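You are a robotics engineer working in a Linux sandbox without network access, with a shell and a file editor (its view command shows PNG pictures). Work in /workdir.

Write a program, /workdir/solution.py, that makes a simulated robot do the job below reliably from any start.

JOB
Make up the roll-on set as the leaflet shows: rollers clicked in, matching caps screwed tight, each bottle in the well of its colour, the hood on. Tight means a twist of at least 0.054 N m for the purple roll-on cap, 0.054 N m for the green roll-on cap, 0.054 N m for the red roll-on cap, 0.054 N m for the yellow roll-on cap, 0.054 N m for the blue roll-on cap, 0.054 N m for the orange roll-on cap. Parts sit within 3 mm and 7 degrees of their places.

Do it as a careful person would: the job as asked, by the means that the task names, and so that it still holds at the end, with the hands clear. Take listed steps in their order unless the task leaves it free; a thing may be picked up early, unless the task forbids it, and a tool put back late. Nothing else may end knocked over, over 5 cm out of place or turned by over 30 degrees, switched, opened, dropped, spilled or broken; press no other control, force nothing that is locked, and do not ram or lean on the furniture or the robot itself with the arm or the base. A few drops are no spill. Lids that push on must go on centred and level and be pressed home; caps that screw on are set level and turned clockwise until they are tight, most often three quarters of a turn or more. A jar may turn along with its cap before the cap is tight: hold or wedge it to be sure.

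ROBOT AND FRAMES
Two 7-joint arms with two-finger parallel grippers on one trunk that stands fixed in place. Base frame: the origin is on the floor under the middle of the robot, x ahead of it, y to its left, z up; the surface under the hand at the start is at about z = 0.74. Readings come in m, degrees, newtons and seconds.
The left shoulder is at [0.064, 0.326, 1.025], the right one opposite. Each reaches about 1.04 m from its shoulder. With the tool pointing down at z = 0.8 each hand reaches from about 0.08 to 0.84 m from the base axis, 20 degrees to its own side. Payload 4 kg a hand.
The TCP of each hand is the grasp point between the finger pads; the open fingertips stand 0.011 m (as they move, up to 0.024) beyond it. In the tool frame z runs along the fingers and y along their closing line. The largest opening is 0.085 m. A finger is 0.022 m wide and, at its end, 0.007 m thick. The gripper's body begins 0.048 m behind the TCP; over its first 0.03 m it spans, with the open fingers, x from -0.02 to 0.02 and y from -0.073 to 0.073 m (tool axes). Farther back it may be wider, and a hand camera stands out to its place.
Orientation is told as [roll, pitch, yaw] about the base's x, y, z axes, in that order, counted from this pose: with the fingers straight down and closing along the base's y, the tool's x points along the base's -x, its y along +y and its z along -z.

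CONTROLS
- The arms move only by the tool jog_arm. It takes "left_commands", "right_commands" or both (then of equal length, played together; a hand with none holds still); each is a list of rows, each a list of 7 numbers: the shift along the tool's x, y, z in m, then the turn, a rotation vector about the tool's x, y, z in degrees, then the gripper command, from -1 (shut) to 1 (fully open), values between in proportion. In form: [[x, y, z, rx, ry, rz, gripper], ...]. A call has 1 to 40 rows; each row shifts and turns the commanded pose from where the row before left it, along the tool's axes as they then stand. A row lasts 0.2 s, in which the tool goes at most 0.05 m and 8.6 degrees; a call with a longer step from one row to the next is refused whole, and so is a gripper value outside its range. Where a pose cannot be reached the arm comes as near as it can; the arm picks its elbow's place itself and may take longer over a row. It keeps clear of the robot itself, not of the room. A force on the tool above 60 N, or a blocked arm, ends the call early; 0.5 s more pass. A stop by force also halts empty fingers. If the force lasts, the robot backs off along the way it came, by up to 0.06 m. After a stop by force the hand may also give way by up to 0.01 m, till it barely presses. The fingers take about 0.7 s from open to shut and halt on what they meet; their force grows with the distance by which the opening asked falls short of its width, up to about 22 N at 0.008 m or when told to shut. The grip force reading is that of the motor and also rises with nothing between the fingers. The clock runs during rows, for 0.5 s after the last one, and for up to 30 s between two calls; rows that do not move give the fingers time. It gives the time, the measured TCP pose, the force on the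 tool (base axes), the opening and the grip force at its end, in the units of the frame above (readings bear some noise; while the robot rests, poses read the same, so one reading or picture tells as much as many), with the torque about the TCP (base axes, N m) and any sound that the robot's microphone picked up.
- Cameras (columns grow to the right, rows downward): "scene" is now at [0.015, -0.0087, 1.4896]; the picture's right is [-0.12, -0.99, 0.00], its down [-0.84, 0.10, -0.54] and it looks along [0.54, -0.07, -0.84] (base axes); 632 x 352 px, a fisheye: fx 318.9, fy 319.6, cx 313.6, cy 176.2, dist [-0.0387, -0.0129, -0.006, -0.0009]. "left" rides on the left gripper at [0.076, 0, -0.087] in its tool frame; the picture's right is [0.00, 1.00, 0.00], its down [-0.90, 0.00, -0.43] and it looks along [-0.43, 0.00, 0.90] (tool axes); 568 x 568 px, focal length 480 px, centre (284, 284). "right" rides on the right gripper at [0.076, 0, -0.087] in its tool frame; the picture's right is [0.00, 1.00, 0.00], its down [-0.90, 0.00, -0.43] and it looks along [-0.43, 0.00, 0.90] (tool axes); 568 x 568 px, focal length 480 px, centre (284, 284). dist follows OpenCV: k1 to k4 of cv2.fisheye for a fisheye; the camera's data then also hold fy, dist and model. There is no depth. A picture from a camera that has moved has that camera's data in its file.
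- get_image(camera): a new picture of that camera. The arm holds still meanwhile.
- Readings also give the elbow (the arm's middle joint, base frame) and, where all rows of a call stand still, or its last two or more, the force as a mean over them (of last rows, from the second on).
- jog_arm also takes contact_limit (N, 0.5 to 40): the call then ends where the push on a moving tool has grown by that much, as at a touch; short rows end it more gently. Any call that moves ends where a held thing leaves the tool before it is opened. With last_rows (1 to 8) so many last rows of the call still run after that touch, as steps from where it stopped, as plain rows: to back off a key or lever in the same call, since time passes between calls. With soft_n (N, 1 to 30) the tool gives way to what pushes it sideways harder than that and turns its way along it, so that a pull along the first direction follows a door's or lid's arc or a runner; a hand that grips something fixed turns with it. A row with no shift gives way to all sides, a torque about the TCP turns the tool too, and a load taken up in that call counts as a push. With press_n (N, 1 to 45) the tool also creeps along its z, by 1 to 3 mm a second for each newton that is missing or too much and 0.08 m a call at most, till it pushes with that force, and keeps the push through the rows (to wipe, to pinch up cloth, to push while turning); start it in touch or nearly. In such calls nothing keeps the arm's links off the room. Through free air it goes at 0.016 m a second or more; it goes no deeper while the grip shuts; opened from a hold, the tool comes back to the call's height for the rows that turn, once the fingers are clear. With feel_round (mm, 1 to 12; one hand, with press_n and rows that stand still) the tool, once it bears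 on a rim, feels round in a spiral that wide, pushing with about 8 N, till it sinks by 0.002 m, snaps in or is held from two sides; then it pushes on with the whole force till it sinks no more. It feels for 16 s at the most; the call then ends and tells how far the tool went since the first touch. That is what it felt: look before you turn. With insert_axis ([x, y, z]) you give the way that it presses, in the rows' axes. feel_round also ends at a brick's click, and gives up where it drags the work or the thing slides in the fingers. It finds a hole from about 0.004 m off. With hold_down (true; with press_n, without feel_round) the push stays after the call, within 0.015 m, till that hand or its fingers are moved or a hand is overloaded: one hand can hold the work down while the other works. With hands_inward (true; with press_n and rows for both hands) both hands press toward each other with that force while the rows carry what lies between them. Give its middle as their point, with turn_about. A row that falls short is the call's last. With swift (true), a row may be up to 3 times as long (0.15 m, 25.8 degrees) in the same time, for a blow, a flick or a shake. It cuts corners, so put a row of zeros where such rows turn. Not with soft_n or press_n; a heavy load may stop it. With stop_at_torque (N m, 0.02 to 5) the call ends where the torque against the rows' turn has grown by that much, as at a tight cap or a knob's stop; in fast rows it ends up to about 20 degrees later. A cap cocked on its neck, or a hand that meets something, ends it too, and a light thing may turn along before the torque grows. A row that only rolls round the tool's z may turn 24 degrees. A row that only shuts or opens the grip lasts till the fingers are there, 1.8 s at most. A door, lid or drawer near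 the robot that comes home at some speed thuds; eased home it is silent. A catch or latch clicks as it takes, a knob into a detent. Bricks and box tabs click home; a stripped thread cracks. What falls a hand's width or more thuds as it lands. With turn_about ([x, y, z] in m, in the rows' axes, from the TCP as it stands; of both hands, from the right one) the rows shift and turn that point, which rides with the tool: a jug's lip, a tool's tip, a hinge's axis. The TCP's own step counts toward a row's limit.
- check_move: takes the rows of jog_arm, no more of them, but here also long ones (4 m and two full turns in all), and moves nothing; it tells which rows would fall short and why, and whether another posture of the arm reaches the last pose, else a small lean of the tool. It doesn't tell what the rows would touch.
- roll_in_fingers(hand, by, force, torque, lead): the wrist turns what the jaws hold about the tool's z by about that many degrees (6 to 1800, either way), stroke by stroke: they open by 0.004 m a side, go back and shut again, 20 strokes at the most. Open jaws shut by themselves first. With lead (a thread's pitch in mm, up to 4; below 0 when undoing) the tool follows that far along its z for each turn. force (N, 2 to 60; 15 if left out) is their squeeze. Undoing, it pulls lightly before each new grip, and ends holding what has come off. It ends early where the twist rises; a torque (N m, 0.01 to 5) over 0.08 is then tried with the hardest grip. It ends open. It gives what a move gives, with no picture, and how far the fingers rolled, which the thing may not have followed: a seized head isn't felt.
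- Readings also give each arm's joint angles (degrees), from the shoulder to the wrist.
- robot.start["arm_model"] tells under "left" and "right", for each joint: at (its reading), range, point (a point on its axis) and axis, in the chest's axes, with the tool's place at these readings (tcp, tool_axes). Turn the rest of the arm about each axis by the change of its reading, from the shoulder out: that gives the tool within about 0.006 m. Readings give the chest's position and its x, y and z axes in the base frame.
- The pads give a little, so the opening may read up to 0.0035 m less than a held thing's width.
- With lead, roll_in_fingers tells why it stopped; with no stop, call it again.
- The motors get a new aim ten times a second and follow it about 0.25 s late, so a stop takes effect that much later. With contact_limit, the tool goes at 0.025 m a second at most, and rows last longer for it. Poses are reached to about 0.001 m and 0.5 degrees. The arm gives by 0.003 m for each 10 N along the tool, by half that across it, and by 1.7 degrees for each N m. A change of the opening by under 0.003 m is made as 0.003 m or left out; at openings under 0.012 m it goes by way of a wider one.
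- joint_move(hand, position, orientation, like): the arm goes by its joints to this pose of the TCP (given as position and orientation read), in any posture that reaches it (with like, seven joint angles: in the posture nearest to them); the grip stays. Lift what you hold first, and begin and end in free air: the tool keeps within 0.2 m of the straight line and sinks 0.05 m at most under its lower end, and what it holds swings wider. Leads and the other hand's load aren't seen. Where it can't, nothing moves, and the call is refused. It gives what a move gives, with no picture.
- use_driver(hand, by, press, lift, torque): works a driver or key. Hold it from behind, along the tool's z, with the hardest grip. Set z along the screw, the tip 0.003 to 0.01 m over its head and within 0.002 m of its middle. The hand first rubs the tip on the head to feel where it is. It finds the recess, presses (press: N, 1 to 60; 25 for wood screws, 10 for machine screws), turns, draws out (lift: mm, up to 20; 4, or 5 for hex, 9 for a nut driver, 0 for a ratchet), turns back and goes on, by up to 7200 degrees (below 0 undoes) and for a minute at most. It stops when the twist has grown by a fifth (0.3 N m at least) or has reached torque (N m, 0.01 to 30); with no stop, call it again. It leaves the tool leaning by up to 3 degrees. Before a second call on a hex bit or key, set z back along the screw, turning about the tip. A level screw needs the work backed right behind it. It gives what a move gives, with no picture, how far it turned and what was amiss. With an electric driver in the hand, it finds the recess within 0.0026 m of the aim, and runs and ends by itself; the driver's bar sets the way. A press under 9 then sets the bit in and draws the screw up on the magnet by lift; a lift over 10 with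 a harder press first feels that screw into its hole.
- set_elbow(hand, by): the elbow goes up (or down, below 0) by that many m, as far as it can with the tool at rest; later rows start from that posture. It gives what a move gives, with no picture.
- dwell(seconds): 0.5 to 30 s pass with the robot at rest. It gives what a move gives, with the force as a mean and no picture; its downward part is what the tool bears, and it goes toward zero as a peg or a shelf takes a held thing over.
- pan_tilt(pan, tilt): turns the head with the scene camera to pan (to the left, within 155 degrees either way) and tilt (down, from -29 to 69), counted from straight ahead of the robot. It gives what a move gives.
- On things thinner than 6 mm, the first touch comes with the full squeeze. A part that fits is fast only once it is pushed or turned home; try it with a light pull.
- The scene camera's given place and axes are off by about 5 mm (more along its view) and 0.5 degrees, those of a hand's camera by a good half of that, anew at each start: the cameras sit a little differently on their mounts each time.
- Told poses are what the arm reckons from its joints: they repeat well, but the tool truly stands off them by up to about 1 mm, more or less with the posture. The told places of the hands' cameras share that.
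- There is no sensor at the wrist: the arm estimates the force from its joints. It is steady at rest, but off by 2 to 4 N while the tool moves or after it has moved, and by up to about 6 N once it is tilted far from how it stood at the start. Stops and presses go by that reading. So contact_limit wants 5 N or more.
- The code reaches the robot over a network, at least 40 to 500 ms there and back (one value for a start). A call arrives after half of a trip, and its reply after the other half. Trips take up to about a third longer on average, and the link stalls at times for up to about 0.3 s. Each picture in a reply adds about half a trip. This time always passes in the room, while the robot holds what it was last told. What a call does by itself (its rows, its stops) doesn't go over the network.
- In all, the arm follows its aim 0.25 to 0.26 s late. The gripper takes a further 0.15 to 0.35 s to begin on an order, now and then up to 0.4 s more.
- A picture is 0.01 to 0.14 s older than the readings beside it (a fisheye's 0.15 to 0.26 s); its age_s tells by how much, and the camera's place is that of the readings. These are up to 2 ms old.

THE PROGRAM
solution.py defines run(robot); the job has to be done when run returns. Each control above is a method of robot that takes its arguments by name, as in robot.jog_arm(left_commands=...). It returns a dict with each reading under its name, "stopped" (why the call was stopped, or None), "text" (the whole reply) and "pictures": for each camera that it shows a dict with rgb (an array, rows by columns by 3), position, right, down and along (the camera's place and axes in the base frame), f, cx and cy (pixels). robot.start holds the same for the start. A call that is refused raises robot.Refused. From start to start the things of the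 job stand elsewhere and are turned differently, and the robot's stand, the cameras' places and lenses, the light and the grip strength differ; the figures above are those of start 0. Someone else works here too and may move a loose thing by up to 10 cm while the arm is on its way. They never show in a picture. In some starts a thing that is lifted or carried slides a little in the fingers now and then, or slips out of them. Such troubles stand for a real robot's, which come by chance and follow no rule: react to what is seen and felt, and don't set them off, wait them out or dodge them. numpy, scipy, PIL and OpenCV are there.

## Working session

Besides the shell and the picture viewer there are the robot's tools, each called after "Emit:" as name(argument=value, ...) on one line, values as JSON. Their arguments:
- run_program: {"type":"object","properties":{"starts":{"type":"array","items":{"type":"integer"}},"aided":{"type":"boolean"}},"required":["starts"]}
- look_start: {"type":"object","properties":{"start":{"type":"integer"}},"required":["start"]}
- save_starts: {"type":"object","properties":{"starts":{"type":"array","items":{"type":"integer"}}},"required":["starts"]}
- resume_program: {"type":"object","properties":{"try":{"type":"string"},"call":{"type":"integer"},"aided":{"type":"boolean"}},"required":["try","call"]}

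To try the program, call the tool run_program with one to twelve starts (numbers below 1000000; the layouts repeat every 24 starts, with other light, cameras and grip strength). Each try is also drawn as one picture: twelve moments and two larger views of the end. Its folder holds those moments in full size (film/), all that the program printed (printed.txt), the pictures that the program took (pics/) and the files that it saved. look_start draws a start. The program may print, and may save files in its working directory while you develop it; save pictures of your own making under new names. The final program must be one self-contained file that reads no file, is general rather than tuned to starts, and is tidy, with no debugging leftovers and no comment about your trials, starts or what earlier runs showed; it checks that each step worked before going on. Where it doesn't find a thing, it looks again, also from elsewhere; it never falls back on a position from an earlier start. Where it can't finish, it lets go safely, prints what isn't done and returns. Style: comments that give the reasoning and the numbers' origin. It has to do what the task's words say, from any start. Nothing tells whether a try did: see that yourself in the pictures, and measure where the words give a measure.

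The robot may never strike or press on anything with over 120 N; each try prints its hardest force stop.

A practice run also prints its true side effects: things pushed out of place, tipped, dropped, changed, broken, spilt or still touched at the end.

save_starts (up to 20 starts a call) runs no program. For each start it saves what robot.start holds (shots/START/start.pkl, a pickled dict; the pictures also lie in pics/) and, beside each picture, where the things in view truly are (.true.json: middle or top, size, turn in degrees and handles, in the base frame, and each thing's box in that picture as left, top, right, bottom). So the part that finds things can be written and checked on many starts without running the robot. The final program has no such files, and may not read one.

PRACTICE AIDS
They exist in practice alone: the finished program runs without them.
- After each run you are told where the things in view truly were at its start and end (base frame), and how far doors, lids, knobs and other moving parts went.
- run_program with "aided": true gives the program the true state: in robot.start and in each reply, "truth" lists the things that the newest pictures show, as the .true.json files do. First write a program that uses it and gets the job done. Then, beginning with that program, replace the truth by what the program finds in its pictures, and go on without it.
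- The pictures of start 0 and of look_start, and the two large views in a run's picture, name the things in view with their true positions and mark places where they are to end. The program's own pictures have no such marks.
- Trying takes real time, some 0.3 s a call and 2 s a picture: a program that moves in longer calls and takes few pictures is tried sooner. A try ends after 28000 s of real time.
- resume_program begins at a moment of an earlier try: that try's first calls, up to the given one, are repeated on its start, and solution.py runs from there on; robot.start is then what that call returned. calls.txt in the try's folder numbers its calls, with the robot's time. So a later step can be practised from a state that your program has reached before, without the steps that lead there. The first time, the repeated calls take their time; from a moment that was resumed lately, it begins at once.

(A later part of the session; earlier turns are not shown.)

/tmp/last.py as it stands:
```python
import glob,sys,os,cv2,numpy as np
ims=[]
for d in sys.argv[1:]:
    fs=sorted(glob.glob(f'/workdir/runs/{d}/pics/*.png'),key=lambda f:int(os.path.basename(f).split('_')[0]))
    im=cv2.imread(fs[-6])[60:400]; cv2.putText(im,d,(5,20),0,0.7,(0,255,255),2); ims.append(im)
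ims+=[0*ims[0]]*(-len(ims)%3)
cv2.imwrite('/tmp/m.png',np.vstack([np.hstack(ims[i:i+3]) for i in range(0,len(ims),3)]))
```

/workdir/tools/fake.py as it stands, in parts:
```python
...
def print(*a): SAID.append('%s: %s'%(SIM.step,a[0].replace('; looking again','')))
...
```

```bash
cd /workdir; cat src/*.py > solution.py; OMP_NUM_THREADS=1 python -c "import solution; print(solution.run)"; diff /tmp/solution_034.py solution.py; awk 'length>125' solution.py | wc -l; cp -r src /tmp/src_037
```

```text
<function run at 0x7f44686d5f80>
569c569,570
<         self.long_axis = np.ptp(corners, axis=0).argmax()
---
>         # A bottle's neck is wider than it is high, but only its sides stand out: its height counts as its length.
>         self.long_axis = (np.ptp(corners, axis=0) * [1, 1, 1.5]).argmax()
1768,1769c1769
<     @staticmethod
<     def sight(arm, tool, shape, cue, pose, others=(), rise=0.0005):
---
>     def sight(self, arm, tool, shape, cue, pose, others=(), rise=0.0005):
1775c1775,1776
<         if sighting.contrast(found) < SEEN * 0.6:
---
>         # After each failure the set has been found anew, so a weak outline is more likely to be the true one.
>         if sighting.contrast(found) < SEEN * 0.6 - 0.02 * self.shake:
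0
```

Emit:
run_program(starts=[100,101,102,103,104,105], aided=false)

```text
start 100: the program ran to its end; ended at 2920 s after 1336 calls; force stops 0; side effects: none; picture: runs/038_start100/film.png
truly, at the start (base frame, m): dark wooden plinth middle [0.605, -0.086, 0.747], turned -88.0 degrees; bamboo well block middle [0.395, -0.168, 0.755], turned 2.0 degrees; purple lavender roll-on bottle middle [0.619, 0.159, 0.771], turned 136.0 degrees; green tea tree roll-on bottle middle [0.374, -0.058, 0.771], turned 89.0 degrees; red rosehip roll-on bottle middle [0.623, 0.282, 0.771], turned 73.0 degrees; yellow chamomile roll-on bottle middle [0.632, 0.062, 0.771], turned 67.0 degrees; blue juniper roll-on bottle middle [0.652, 0.204, 0.771], turned -118.0 degrees; orange neroli roll-on bottle middle [0.529, -0.028, 0.771], turned 85.0 degrees; clear display hood middle [0.744, -0.092, 0.794], turned -87.0 degrees; white roller insert middle [0.465, -0.25, 0.746], turned -154.0 degrees; white roller insert middle [0.668, -0.221, 0.747], turned -153.0 degrees; white roller insert middle [0.681, -0.15, 0.746], turned 22.0 degrees; white roller insert middle [0.77, -0.285, 0.746], turned -160.0 degrees; white roller insert middle [0.523, -0.216, 0.746], turned 164.0 degrees; purple roll-on cap middle [0.482, -0.29, 0.75], turned 84.0 degrees; green roll-on cap middle [0.74, 0.095, 0.75], turned -35.0 degrees
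truly, at the end (base frame, m): dark wooden plinth middle [0.605, -0.089, 0.747], turned -89.0 degrees; bamboo well block middle [0.605, -0.089, 0.762], turned -89.0 degrees; yellow chamomile roll-on bottle middle [0.606, -0.106, 0.788], turned 124.0 degrees; blue juniper roll-on bottle middle [0.606, -0.142, 0.788], turned -167.0 degrees; orange neroli roll-on bottle middle [0.606, -0.176, 0.788], turned 174.0 degrees; clear display hood middle [0.606, -0.089, 0.808], turned -89.0 degrees; yellow roll-on cap middle [0.606, -0.106, 0.822], turned -177.0 degrees; blue roll-on cap middle [0.606, -0.142, 0.822], turned 178.0 degrees; orange roll-on cap middle [0.606, -0.176, 0.822], turned -179.0 degrees; ring rest middle [0.545, -0.495, 0.748], turned -90.0 degrees; purple scent flask middle [0.6, -0.58, 0.779], turned -90.0 degrees; purple tester lipstick middle [0.622, 0.586, 0.777], turned -98.0 degrees; roller holder middle [0.625, -0.315, 0.747], turned -90.0 degrees

start 101: the program ran to its end; ended at 2833 s after 1377 calls; force stops 0; side effects: none; picture: runs/038_start101/film.png
truly, at the start (base frame, m): dark wooden plinth middle [0.629, 0.002, 0.747], turned -90.0 degrees; bamboo well block middle [0.426, 0.034, 0.755], turned 175.0 degrees; purple lavender roll-on bottle middle [0.57, 0.381, 0.771], turned 156.0 degrees; green tea tree roll-on bottle middle [0.497, 0.285, 0.771], turned 10.0 degrees; red rosehip roll-on bottle middle [0.6, 0.157, 0.771], turned 57.0 degrees; yellow chamomile roll-on bottle middle [0.65, 0.215, 0.771], turned -163.0 degrees; blue juniper roll-on bottle middle [0.412, 0.206, 0.771], turned 173.0 degrees; orange neroli roll-on bottle middle [0.622, 0.279, 0.771], turned 101.0 degrees; clear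 display hood middle [0.736, -0.02, 0.794], turned -81.0 degrees; white roller insert middle [0.685, -0.305, 0.746], turned 99.0 degrees; white roller insert middle [0.451, -0.134, 0.746], turned 149.0 degrees; white roller insert middle [0.543, -0.037, 0.746], turned -112.0 degrees; white roller insert middle [0.654, -0.342, 0.746], turned 54.0 degrees; white roller insert middle [0.697, -0.196, 0.746], turned 27.0 degrees; purple roll-on cap middle [0.535, -0.099, 0.75], turned -96.0 degrees; green roll-on cap middle [0.611, 0.405, 0.75], turned 89.0 degrees
truly, at the end (base frame, m): dark wooden plinth middle [0.631, 0.003, 0.747], turned -90.0 degrees; bamboo well block middle [0.631, 0.003, 0.762], turned -90.0 degrees; purple lavender roll-on bottle middle [0.63, 0.091, 0.788], turned -115.0 degrees; green tea tree roll-on bottle middle [0.63, 0.056, 0.788], turned 109.0 degrees; red rosehip roll-on bottle middle [0.631, 0.02, 0.788], turned 146.0 degrees; yellow chamomile roll-on bottle middle [0.63, -0.014, 0.788], turned -77.0 degrees; orange neroli roll-on bottle middle [0.631, -0.085, 0.788], turned -170.0 degrees; clear display hood middle [0.631, 0.004, 0.808], turned -90.0 degrees; purple roll-on cap middle [0.63, 0.091, 0.822], turned 180.0 degrees; green roll-on cap middle [0.63, 0.056, 0.822], turned 179.0 degrees; red roll-on cap middle [0.631, 0.02, 0.822], turned -165.0 degrees; yellow roll-on cap middle [0.63, -0.014, 0.822], turned 176.0 degrees; blue roll-on cap middle [0.631, -0.049, 0.822], turned 177.0 degrees; orange roll-on cap middle [0.631, -0.085, 0.822], turned -179.0 degrees; black spray button middle [0.522, -0.52, 0.746], turned -90.0 degrees; white neck ring middle [0.545, -0.395, 0.756], turned -90.0 degrees
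the block slipped out of the fingers; looking again

start 102: the program ran to its end; ended at 3047 s after 1367 calls; force stops 0; side effects: none; picture: runs/038_start102/film.png
truly, at the start (base frame, m): dark wooden plinth middle [0.734, -0.067, 0.747], turned -91.0 degrees; bamboo well block middle [0.539, -0.098, 0.755], turned -155.0 degrees; purple lavender roll-on bottle middle [0.846, 0.126, 0.771], turned -168.0 degrees; green tea tree roll-on bottle middle [0.606, 0.151, 0.771], turned 118.0 degrees; red rosehip roll-on bottle middle [0.56, 0.054, 0.771], turned 176.0 degrees; yellow chamomile roll-on bottle middle [0.641, 0.272, 0.771], turned -145.0 degrees; blue juniper roll-on bottle middle [0.5, 0.264, 0.771], turned -115.0 degrees; orange neroli roll-on bottle middle [0.616, -0.01, 0.771], turned -178.0 degrees; clear display hood middle [0.832, -0.12, 0.794], turned -88.0 degrees; white roller insert middle [0.646, -0.282, 0.747], turned 128.0 degrees; white roller insert middle [0.648, -0.342, 0.746], turned -122.0 degrees; white roller insert middle [0.524, -0.278, 0.746], turned 168.0 degrees; white roller insert middle [0.621, -0.442, 0.746], turned -50.0 degrees; white roller insert middle [0.627, -0.192, 0.746], turned -12.0 degrees; white roller insert middle [0.755, -0.223, 0.746], turned -14.0 degrees; purple roll-on cap middle [0.56, -0.326, 0.75], turned -134.0 degrees
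truly, at the end (base frame, m): dark wooden plinth middle [0.738, -0.067, 0.747], turned -92.0 degrees; bamboo well block middle [0.738, -0.067, 0.762], turned -92.0 degrees; yellow chamomile roll-on bottle middle [0.737, -0.085, 0.788], turned -147.0 degrees; blue juniper roll-on bottle middle [0.736, -0.12, 0.788], turned -128.0 degrees; orange neroli roll-on bottle middle [0.735, -0.154, 0.788], turned -104.0 degrees; clear display hood middle [0.738, -0.068, 0.808], turned -92.0 degrees; yellow roll-on cap middle [0.737, -0.085, 0.822], turned -178.0 degrees; blue roll-on cap middle [0.736, -0.12, 0.822], turned 178.0 degrees; orange roll-on cap middle [0.735, -0.154, 0.822], turned -179.0 degrees; ring rest middle [0.645, -0.495, 0.748], turned -90.0 degrees
the fingers did not get the block; looking again

start 103: the program ran to its end; ended at 2831 s after 1339 calls; force stops 0; side effects: none; picture: runs/038_start103/film.png
truly, at the start (base frame, m): dark wooden plinth middle [0.625, 0.01, 0.747], turned -90.0 degrees; bamboo well block middle [0.45, -0.048, 0.755], turned -167.0 degrees; purple lavender roll-on bottle middle [0.6, 0.323, 0.771], turned 164.0 degrees; green tea tree roll-on bottle middle [0.695, -0.073, 0.771], turned 147.0 degrees; red rosehip roll-on bottle middle [0.614, 0.163, 0.771], turned -48.0 degrees; yellow chamomile roll-on bottle middle [0.414, 0.051, 0.771], turned -116.0 degrees; blue juniper roll-on bottle middle [0.629, 0.209, 0.771], turned 81.0 degrees; orange neroli roll-on bottle middle [0.464, 0.049, 0.771], turned 137.0 degrees; clear display hood middle [0.752, 0.058, 0.794], turned -88.0 degrees; white roller insert middle [0.687, -0.01, 0.746], turned 35.0 degrees; white roller insert middle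 [0.567, -0.31, 0.746], turned -131.0 degrees; white roller insert middle [0.755, -0.153, 0.746], turned 38.0 degrees; white roller insert middle [0.559, 0.109, 0.746], turned 173.0 degrees; white roller insert middle [0.54, 0.036, 0.746], turned 159.0 degrees; white roller insert middle [0.754, -0.071, 0.747], turned 93.0 degrees; purple roll-on cap middle [0.433, -0.345, 0.75], turned -96.0 degrees
truly, at the end (base frame, m): dark wooden plinth middle [0.627, 0.011, 0.747], turned -90.0 degrees; bamboo well block middle [0.628, 0.011, 0.762], turned -90.0 degrees; purple lavender roll-on bottle middle [0.628, 0.098, 0.788], turned -104.0 degrees; green tea tree roll-on bottle middle [0.628, 0.063, 0.788], turned -118.0 degrees; red rosehip roll-on bottle middle [0.628, 0.028, 0.788], turned 13.0 degrees; yellow chamomile roll-on bottle middle [0.628, -0.007, 0.788], turned -22.0 degrees; blue juniper roll-on bottle middle [0.628, -0.042, 0.788], turned -168.0 degrees; clear display hood middle [0.628, 0.01, 0.808], turned -90.0 degrees; purple roll-on cap middle [0.628, 0.098, 0.822], turned -177.0 degrees; green roll-on cap middle [0.628, 0.063, 0.822], turned -171.0 degrees; red roll-on cap middle [0.628, 0.028, 0.822], turned -177.0 degrees; yellow roll-on cap middle [0.628, -0.007, 0.822], turned -176.0 degrees; blue roll-on cap middle [0.628, -0.042, 0.822], turned -177.0 degrees; orange roll-on cap middle [0.628, -0.076, 0.822], turned 161.0 degrees; black spray button middle [0.522, -0.52, 0.746], turned -90.0 degrees; white neck ring middle [0.545, -0.395, 0.756], turned -90.0 degrees

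start 104: the program ran to its end; ended at 2545 s after 1283 calls; force stops 0; side effects: none; picture: runs/038_start104/film.png
truly, at the start (base frame, m): dark wooden plinth middle [0.689, 0.025, 0.747], turned -96.0 degrees; bamboo well block middle [0.604, 0.002, 0.755], turned -93.0 degrees; purple lavender roll-on bottle middle [0.428, 0.082, 0.771], turned 45.0 degrees; green tea tree roll-on bottle middle [0.746, 0.372, 0.771], turned 78.0 degrees; red rosehip roll-on bottle middle [0.555, 0.279, 0.771], turned 54.0 degrees; yellow chamomile roll-on bottle middle [0.613, 0.285, 0.771], turned 72.0 degrees; blue juniper roll-on bottle middle [0.594, 0.162, 0.771], turned 66.0 degrees; orange neroli roll-on bottle middle [0.779, 0.271, 0.771], turned -161.0 degrees; clear display hood middle [0.782, -0.012, 0.794], turned -87.0 degrees; white roller insert middle [0.572, -0.136, 0.746], turned 164.0 degrees; white roller insert middle [0.728, -0.127, 0.746], turned 24.0 degrees; white roller insert middle [0.601, -0.203, 0.746], turned -141.0 degrees; white roller insert middle [0.78, -0.154, 0.746], turned 162.0 degrees; white roller insert middle [0.532, -0.091, 0.746], turned 68.0 degrees; white roller insert middle [0.424, -0.098, 0.746], turned -110.0 degrees; purple roll-on cap middle [0.394, -0.261, 0.75], turned 55.0 degrees
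truly, at the end (base frame, m): dark wooden plinth middle [0.69, 0.024, 0.747], turned -96.0 degrees; bamboo well block middle [0.69, 0.024, 0.762], turned -96.0 degrees; purple lavender roll-on bottle middle [0.699, 0.111, 0.788], turned 148.0 degrees; green tea tree roll-on bottle middle [0.695, 0.077, 0.788], turned 164.0 degrees; red rosehip roll-on bottle middle [0.692, 0.042, 0.788], turned 141.0 degrees; yellow chamomile roll-on bottle middle [0.688, 0.007, 0.788], turned 159.0 degrees; orange neroli roll-on bottle middle [0.681, -0.063, 0.788], turned 138.0 degrees; clear display hood middle [0.691, 0.024, 0.808], turned -96.0 degrees; purple roll-on cap middle [0.699, 0.111, 0.822], turned 174.0 degrees; green roll-on cap middle [0.695, 0.077, 0.822], turned 176.0 degrees; red roll-on cap middle [0.692, 0.042, 0.822], turned 178.0 degrees; yellow roll-on cap middle [0.688, 0.007, 0.822], turned 179.0 degrees; blue roll-on cap middle [0.685, -0.028, 0.822], turned -177.0 degrees; orange roll-on cap middle [0.681, -0.063, 0.822], turned 178.0 degrees; tall gold cap middle [0.595, -0.58, 0.757], turned -90.0 degrees; ring rest middle [0.595, -0.395, 0.748], turned -90.0 degrees

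start 105: the program ran to its end; ended at 2987 s after 1432 calls; force stops 0; side effects: none; picture: runs/038_start105/film.png
truly, at the start (base frame, m): dark wooden plinth middle [0.626, -0.158, 0.747], turned -87.0 degrees; bamboo well block middle [0.475, 0.045, 0.755], turned 176.0 degrees; purple lavender roll-on bottle middle [0.727, -0.123, 0.771], turned 121.0 degrees; green tea tree roll-on bottle middle [0.743, 0.099, 0.771], turned 149.0 degrees; red rosehip roll-on bottle middle [0.644, 0.104, 0.771], turned -143.0 degrees; yellow chamomile roll-on bottle middle [0.533, -0.104, 0.771], turned -41.0 degrees; blue juniper roll-on bottle middle [0.689, 0.068, 0.771], turned 147.0 degrees; orange neroli roll-on bottle middle [0.746, -0.006, 0.771], turned -83.0 degrees; clear display hood middle [0.407, -0.252, 0.794], turned -87.0 degrees; white roller insert middle [0.753, -0.222, 0.746], turned 123.0 degrees; white roller insert middle [0.714, -0.065, 0.746], turned 123.0 degrees; white roller insert middle [0.751, -0.315, 0.746], turned -170.0 degrees; white roller insert middle [0.465, -0.021, 0.746], turned 124.0 degrees; white roller insert middle [0.709, -0.278, 0.746], turned 82.0 degrees; purple roll-on cap middle [0.697, -0.229, 0.75], turned 102.0 degrees; green roll-on cap middle [0.492, 0.157, 0.75], turned -81.0 degrees
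truly, at the end (base frame, m): dark wooden plinth middle [0.627, -0.157, 0.747], turned -86.0 degrees; bamboo well block middle [0.627, -0.157, 0.762], turned -86.0 degrees; yellow chamomile roll-on bottle middle [0.628, -0.175, 0.788], turned 53.0 degrees; blue juniper roll-on bottle middle [0.63, -0.21, 0.788], turned -109.0 degrees; orange neroli roll-on bottle middle [0.634, -0.244, 0.788], turned 17.0 degrees; clear display hood middle [0.628, -0.157, 0.808], turned -86.0 degrees; yellow roll-on cap middle [0.628, -0.175, 0.822], turned -175.0 degrees; blue roll-on cap middle [0.63, -0.21, 0.822], turned -173.0 degrees; orange roll-on cap middle [0.634, -0.244, 0.822], turned -180.0 degrees; white neck ring middle [0.545, -0.545, 0.756], turned -90.0 degrees; ring rest middle [0.545, -0.545, 0.748], turned -90.0 degrees; purple tester lipstick middle [0.622, 0.536, 0.777], turned -98.0 degrees; purple scent flask middle [0.6, -0.63, 0.779], turned -90.0 degrees; gold collar middle [0.625, -0.548, 0.747], turned -90.0 degrees; roller holder middle [0.625, -0.365, 0.747], turned -90.0 degrees
the fingers did not get the roller; looking again
```

```bash
cd /workdir && cat src/*.py | cmp - solution.py && echo same && python -m py_compile solution.py && echo compiled && python /tmp/last.py 036_start{80,81,82,83} 038_start10{0..5}; ls -la /tmp/m.png
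```

```text
same
compiled
-rw-r--r-- 1 agent agent 2271161 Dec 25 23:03 /tmp/m.png
```

View /tmp/m.png

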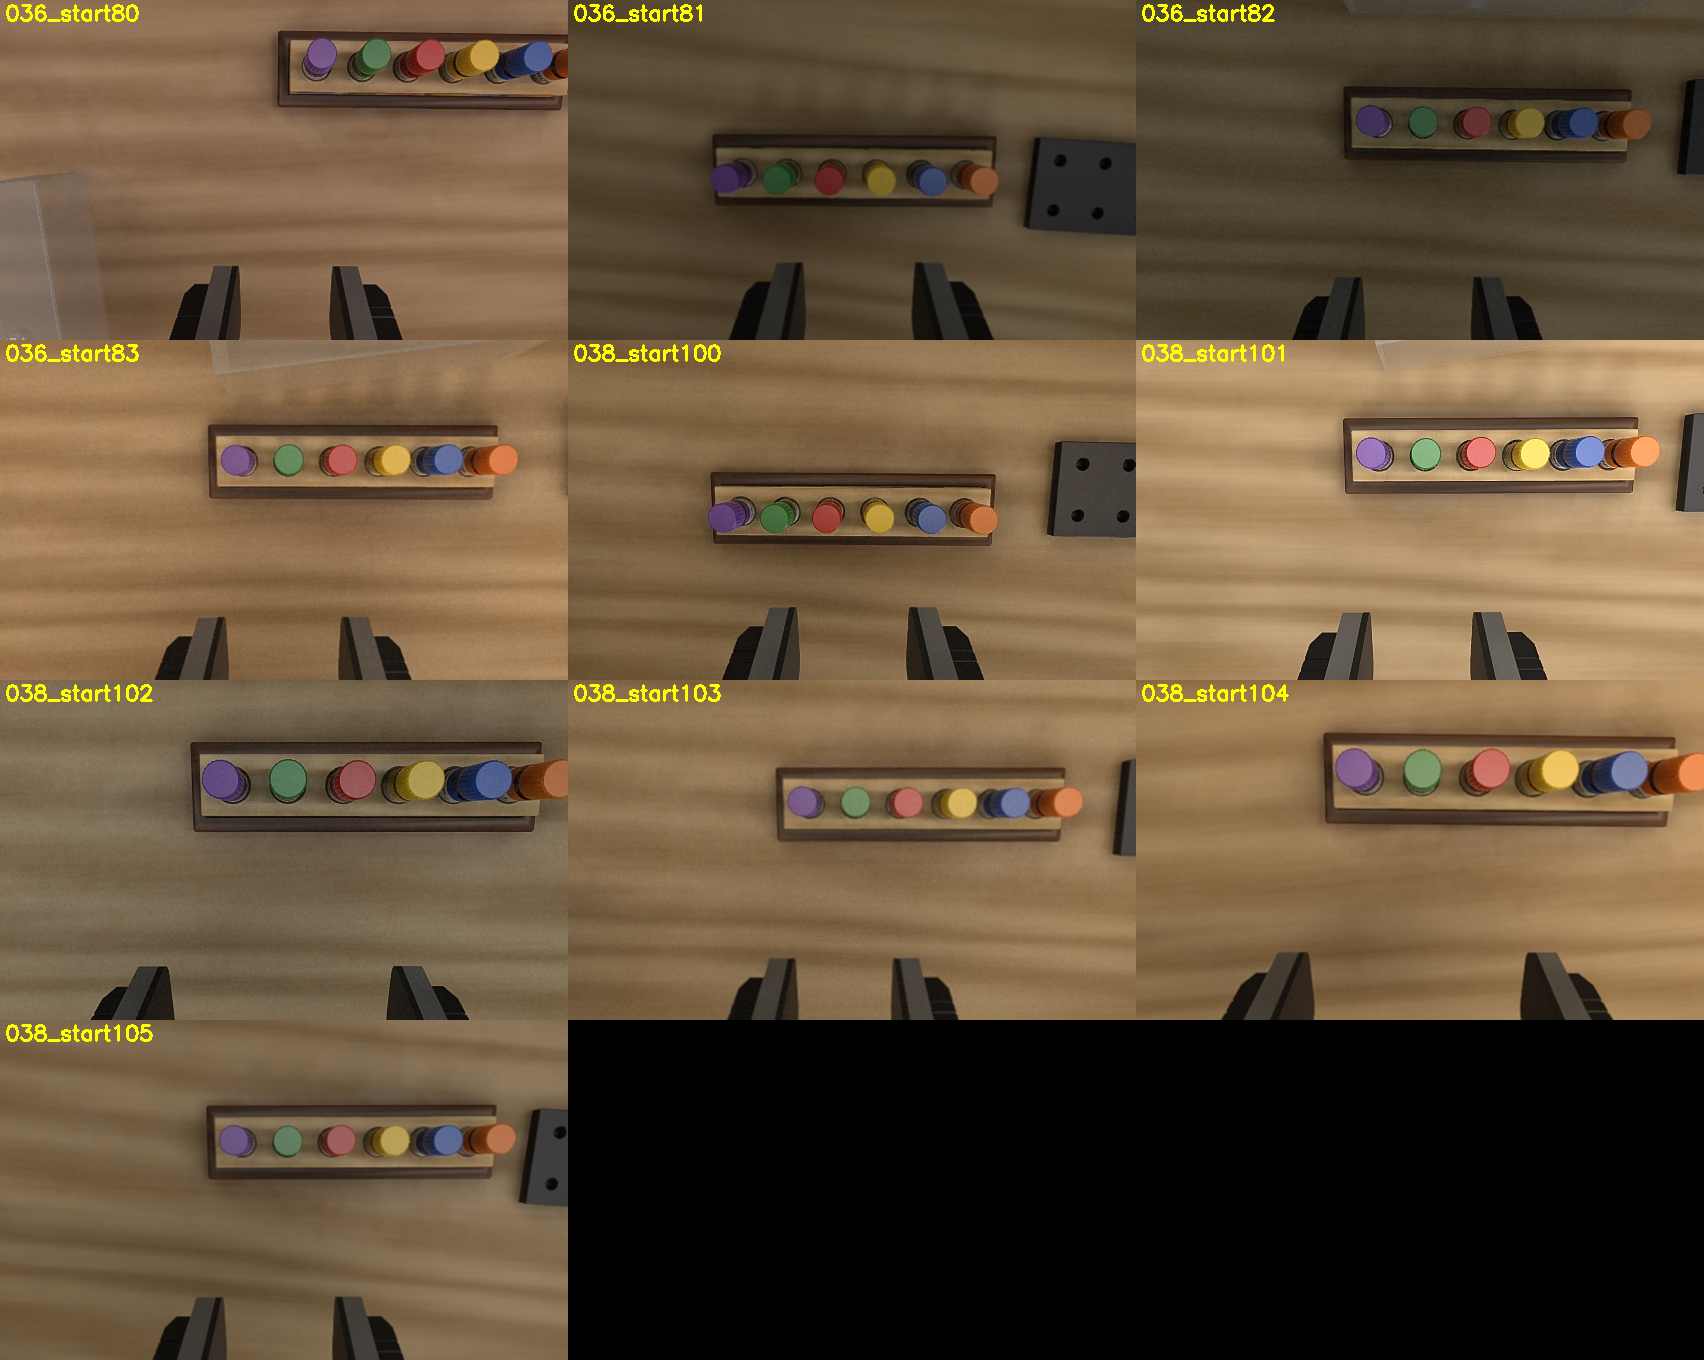

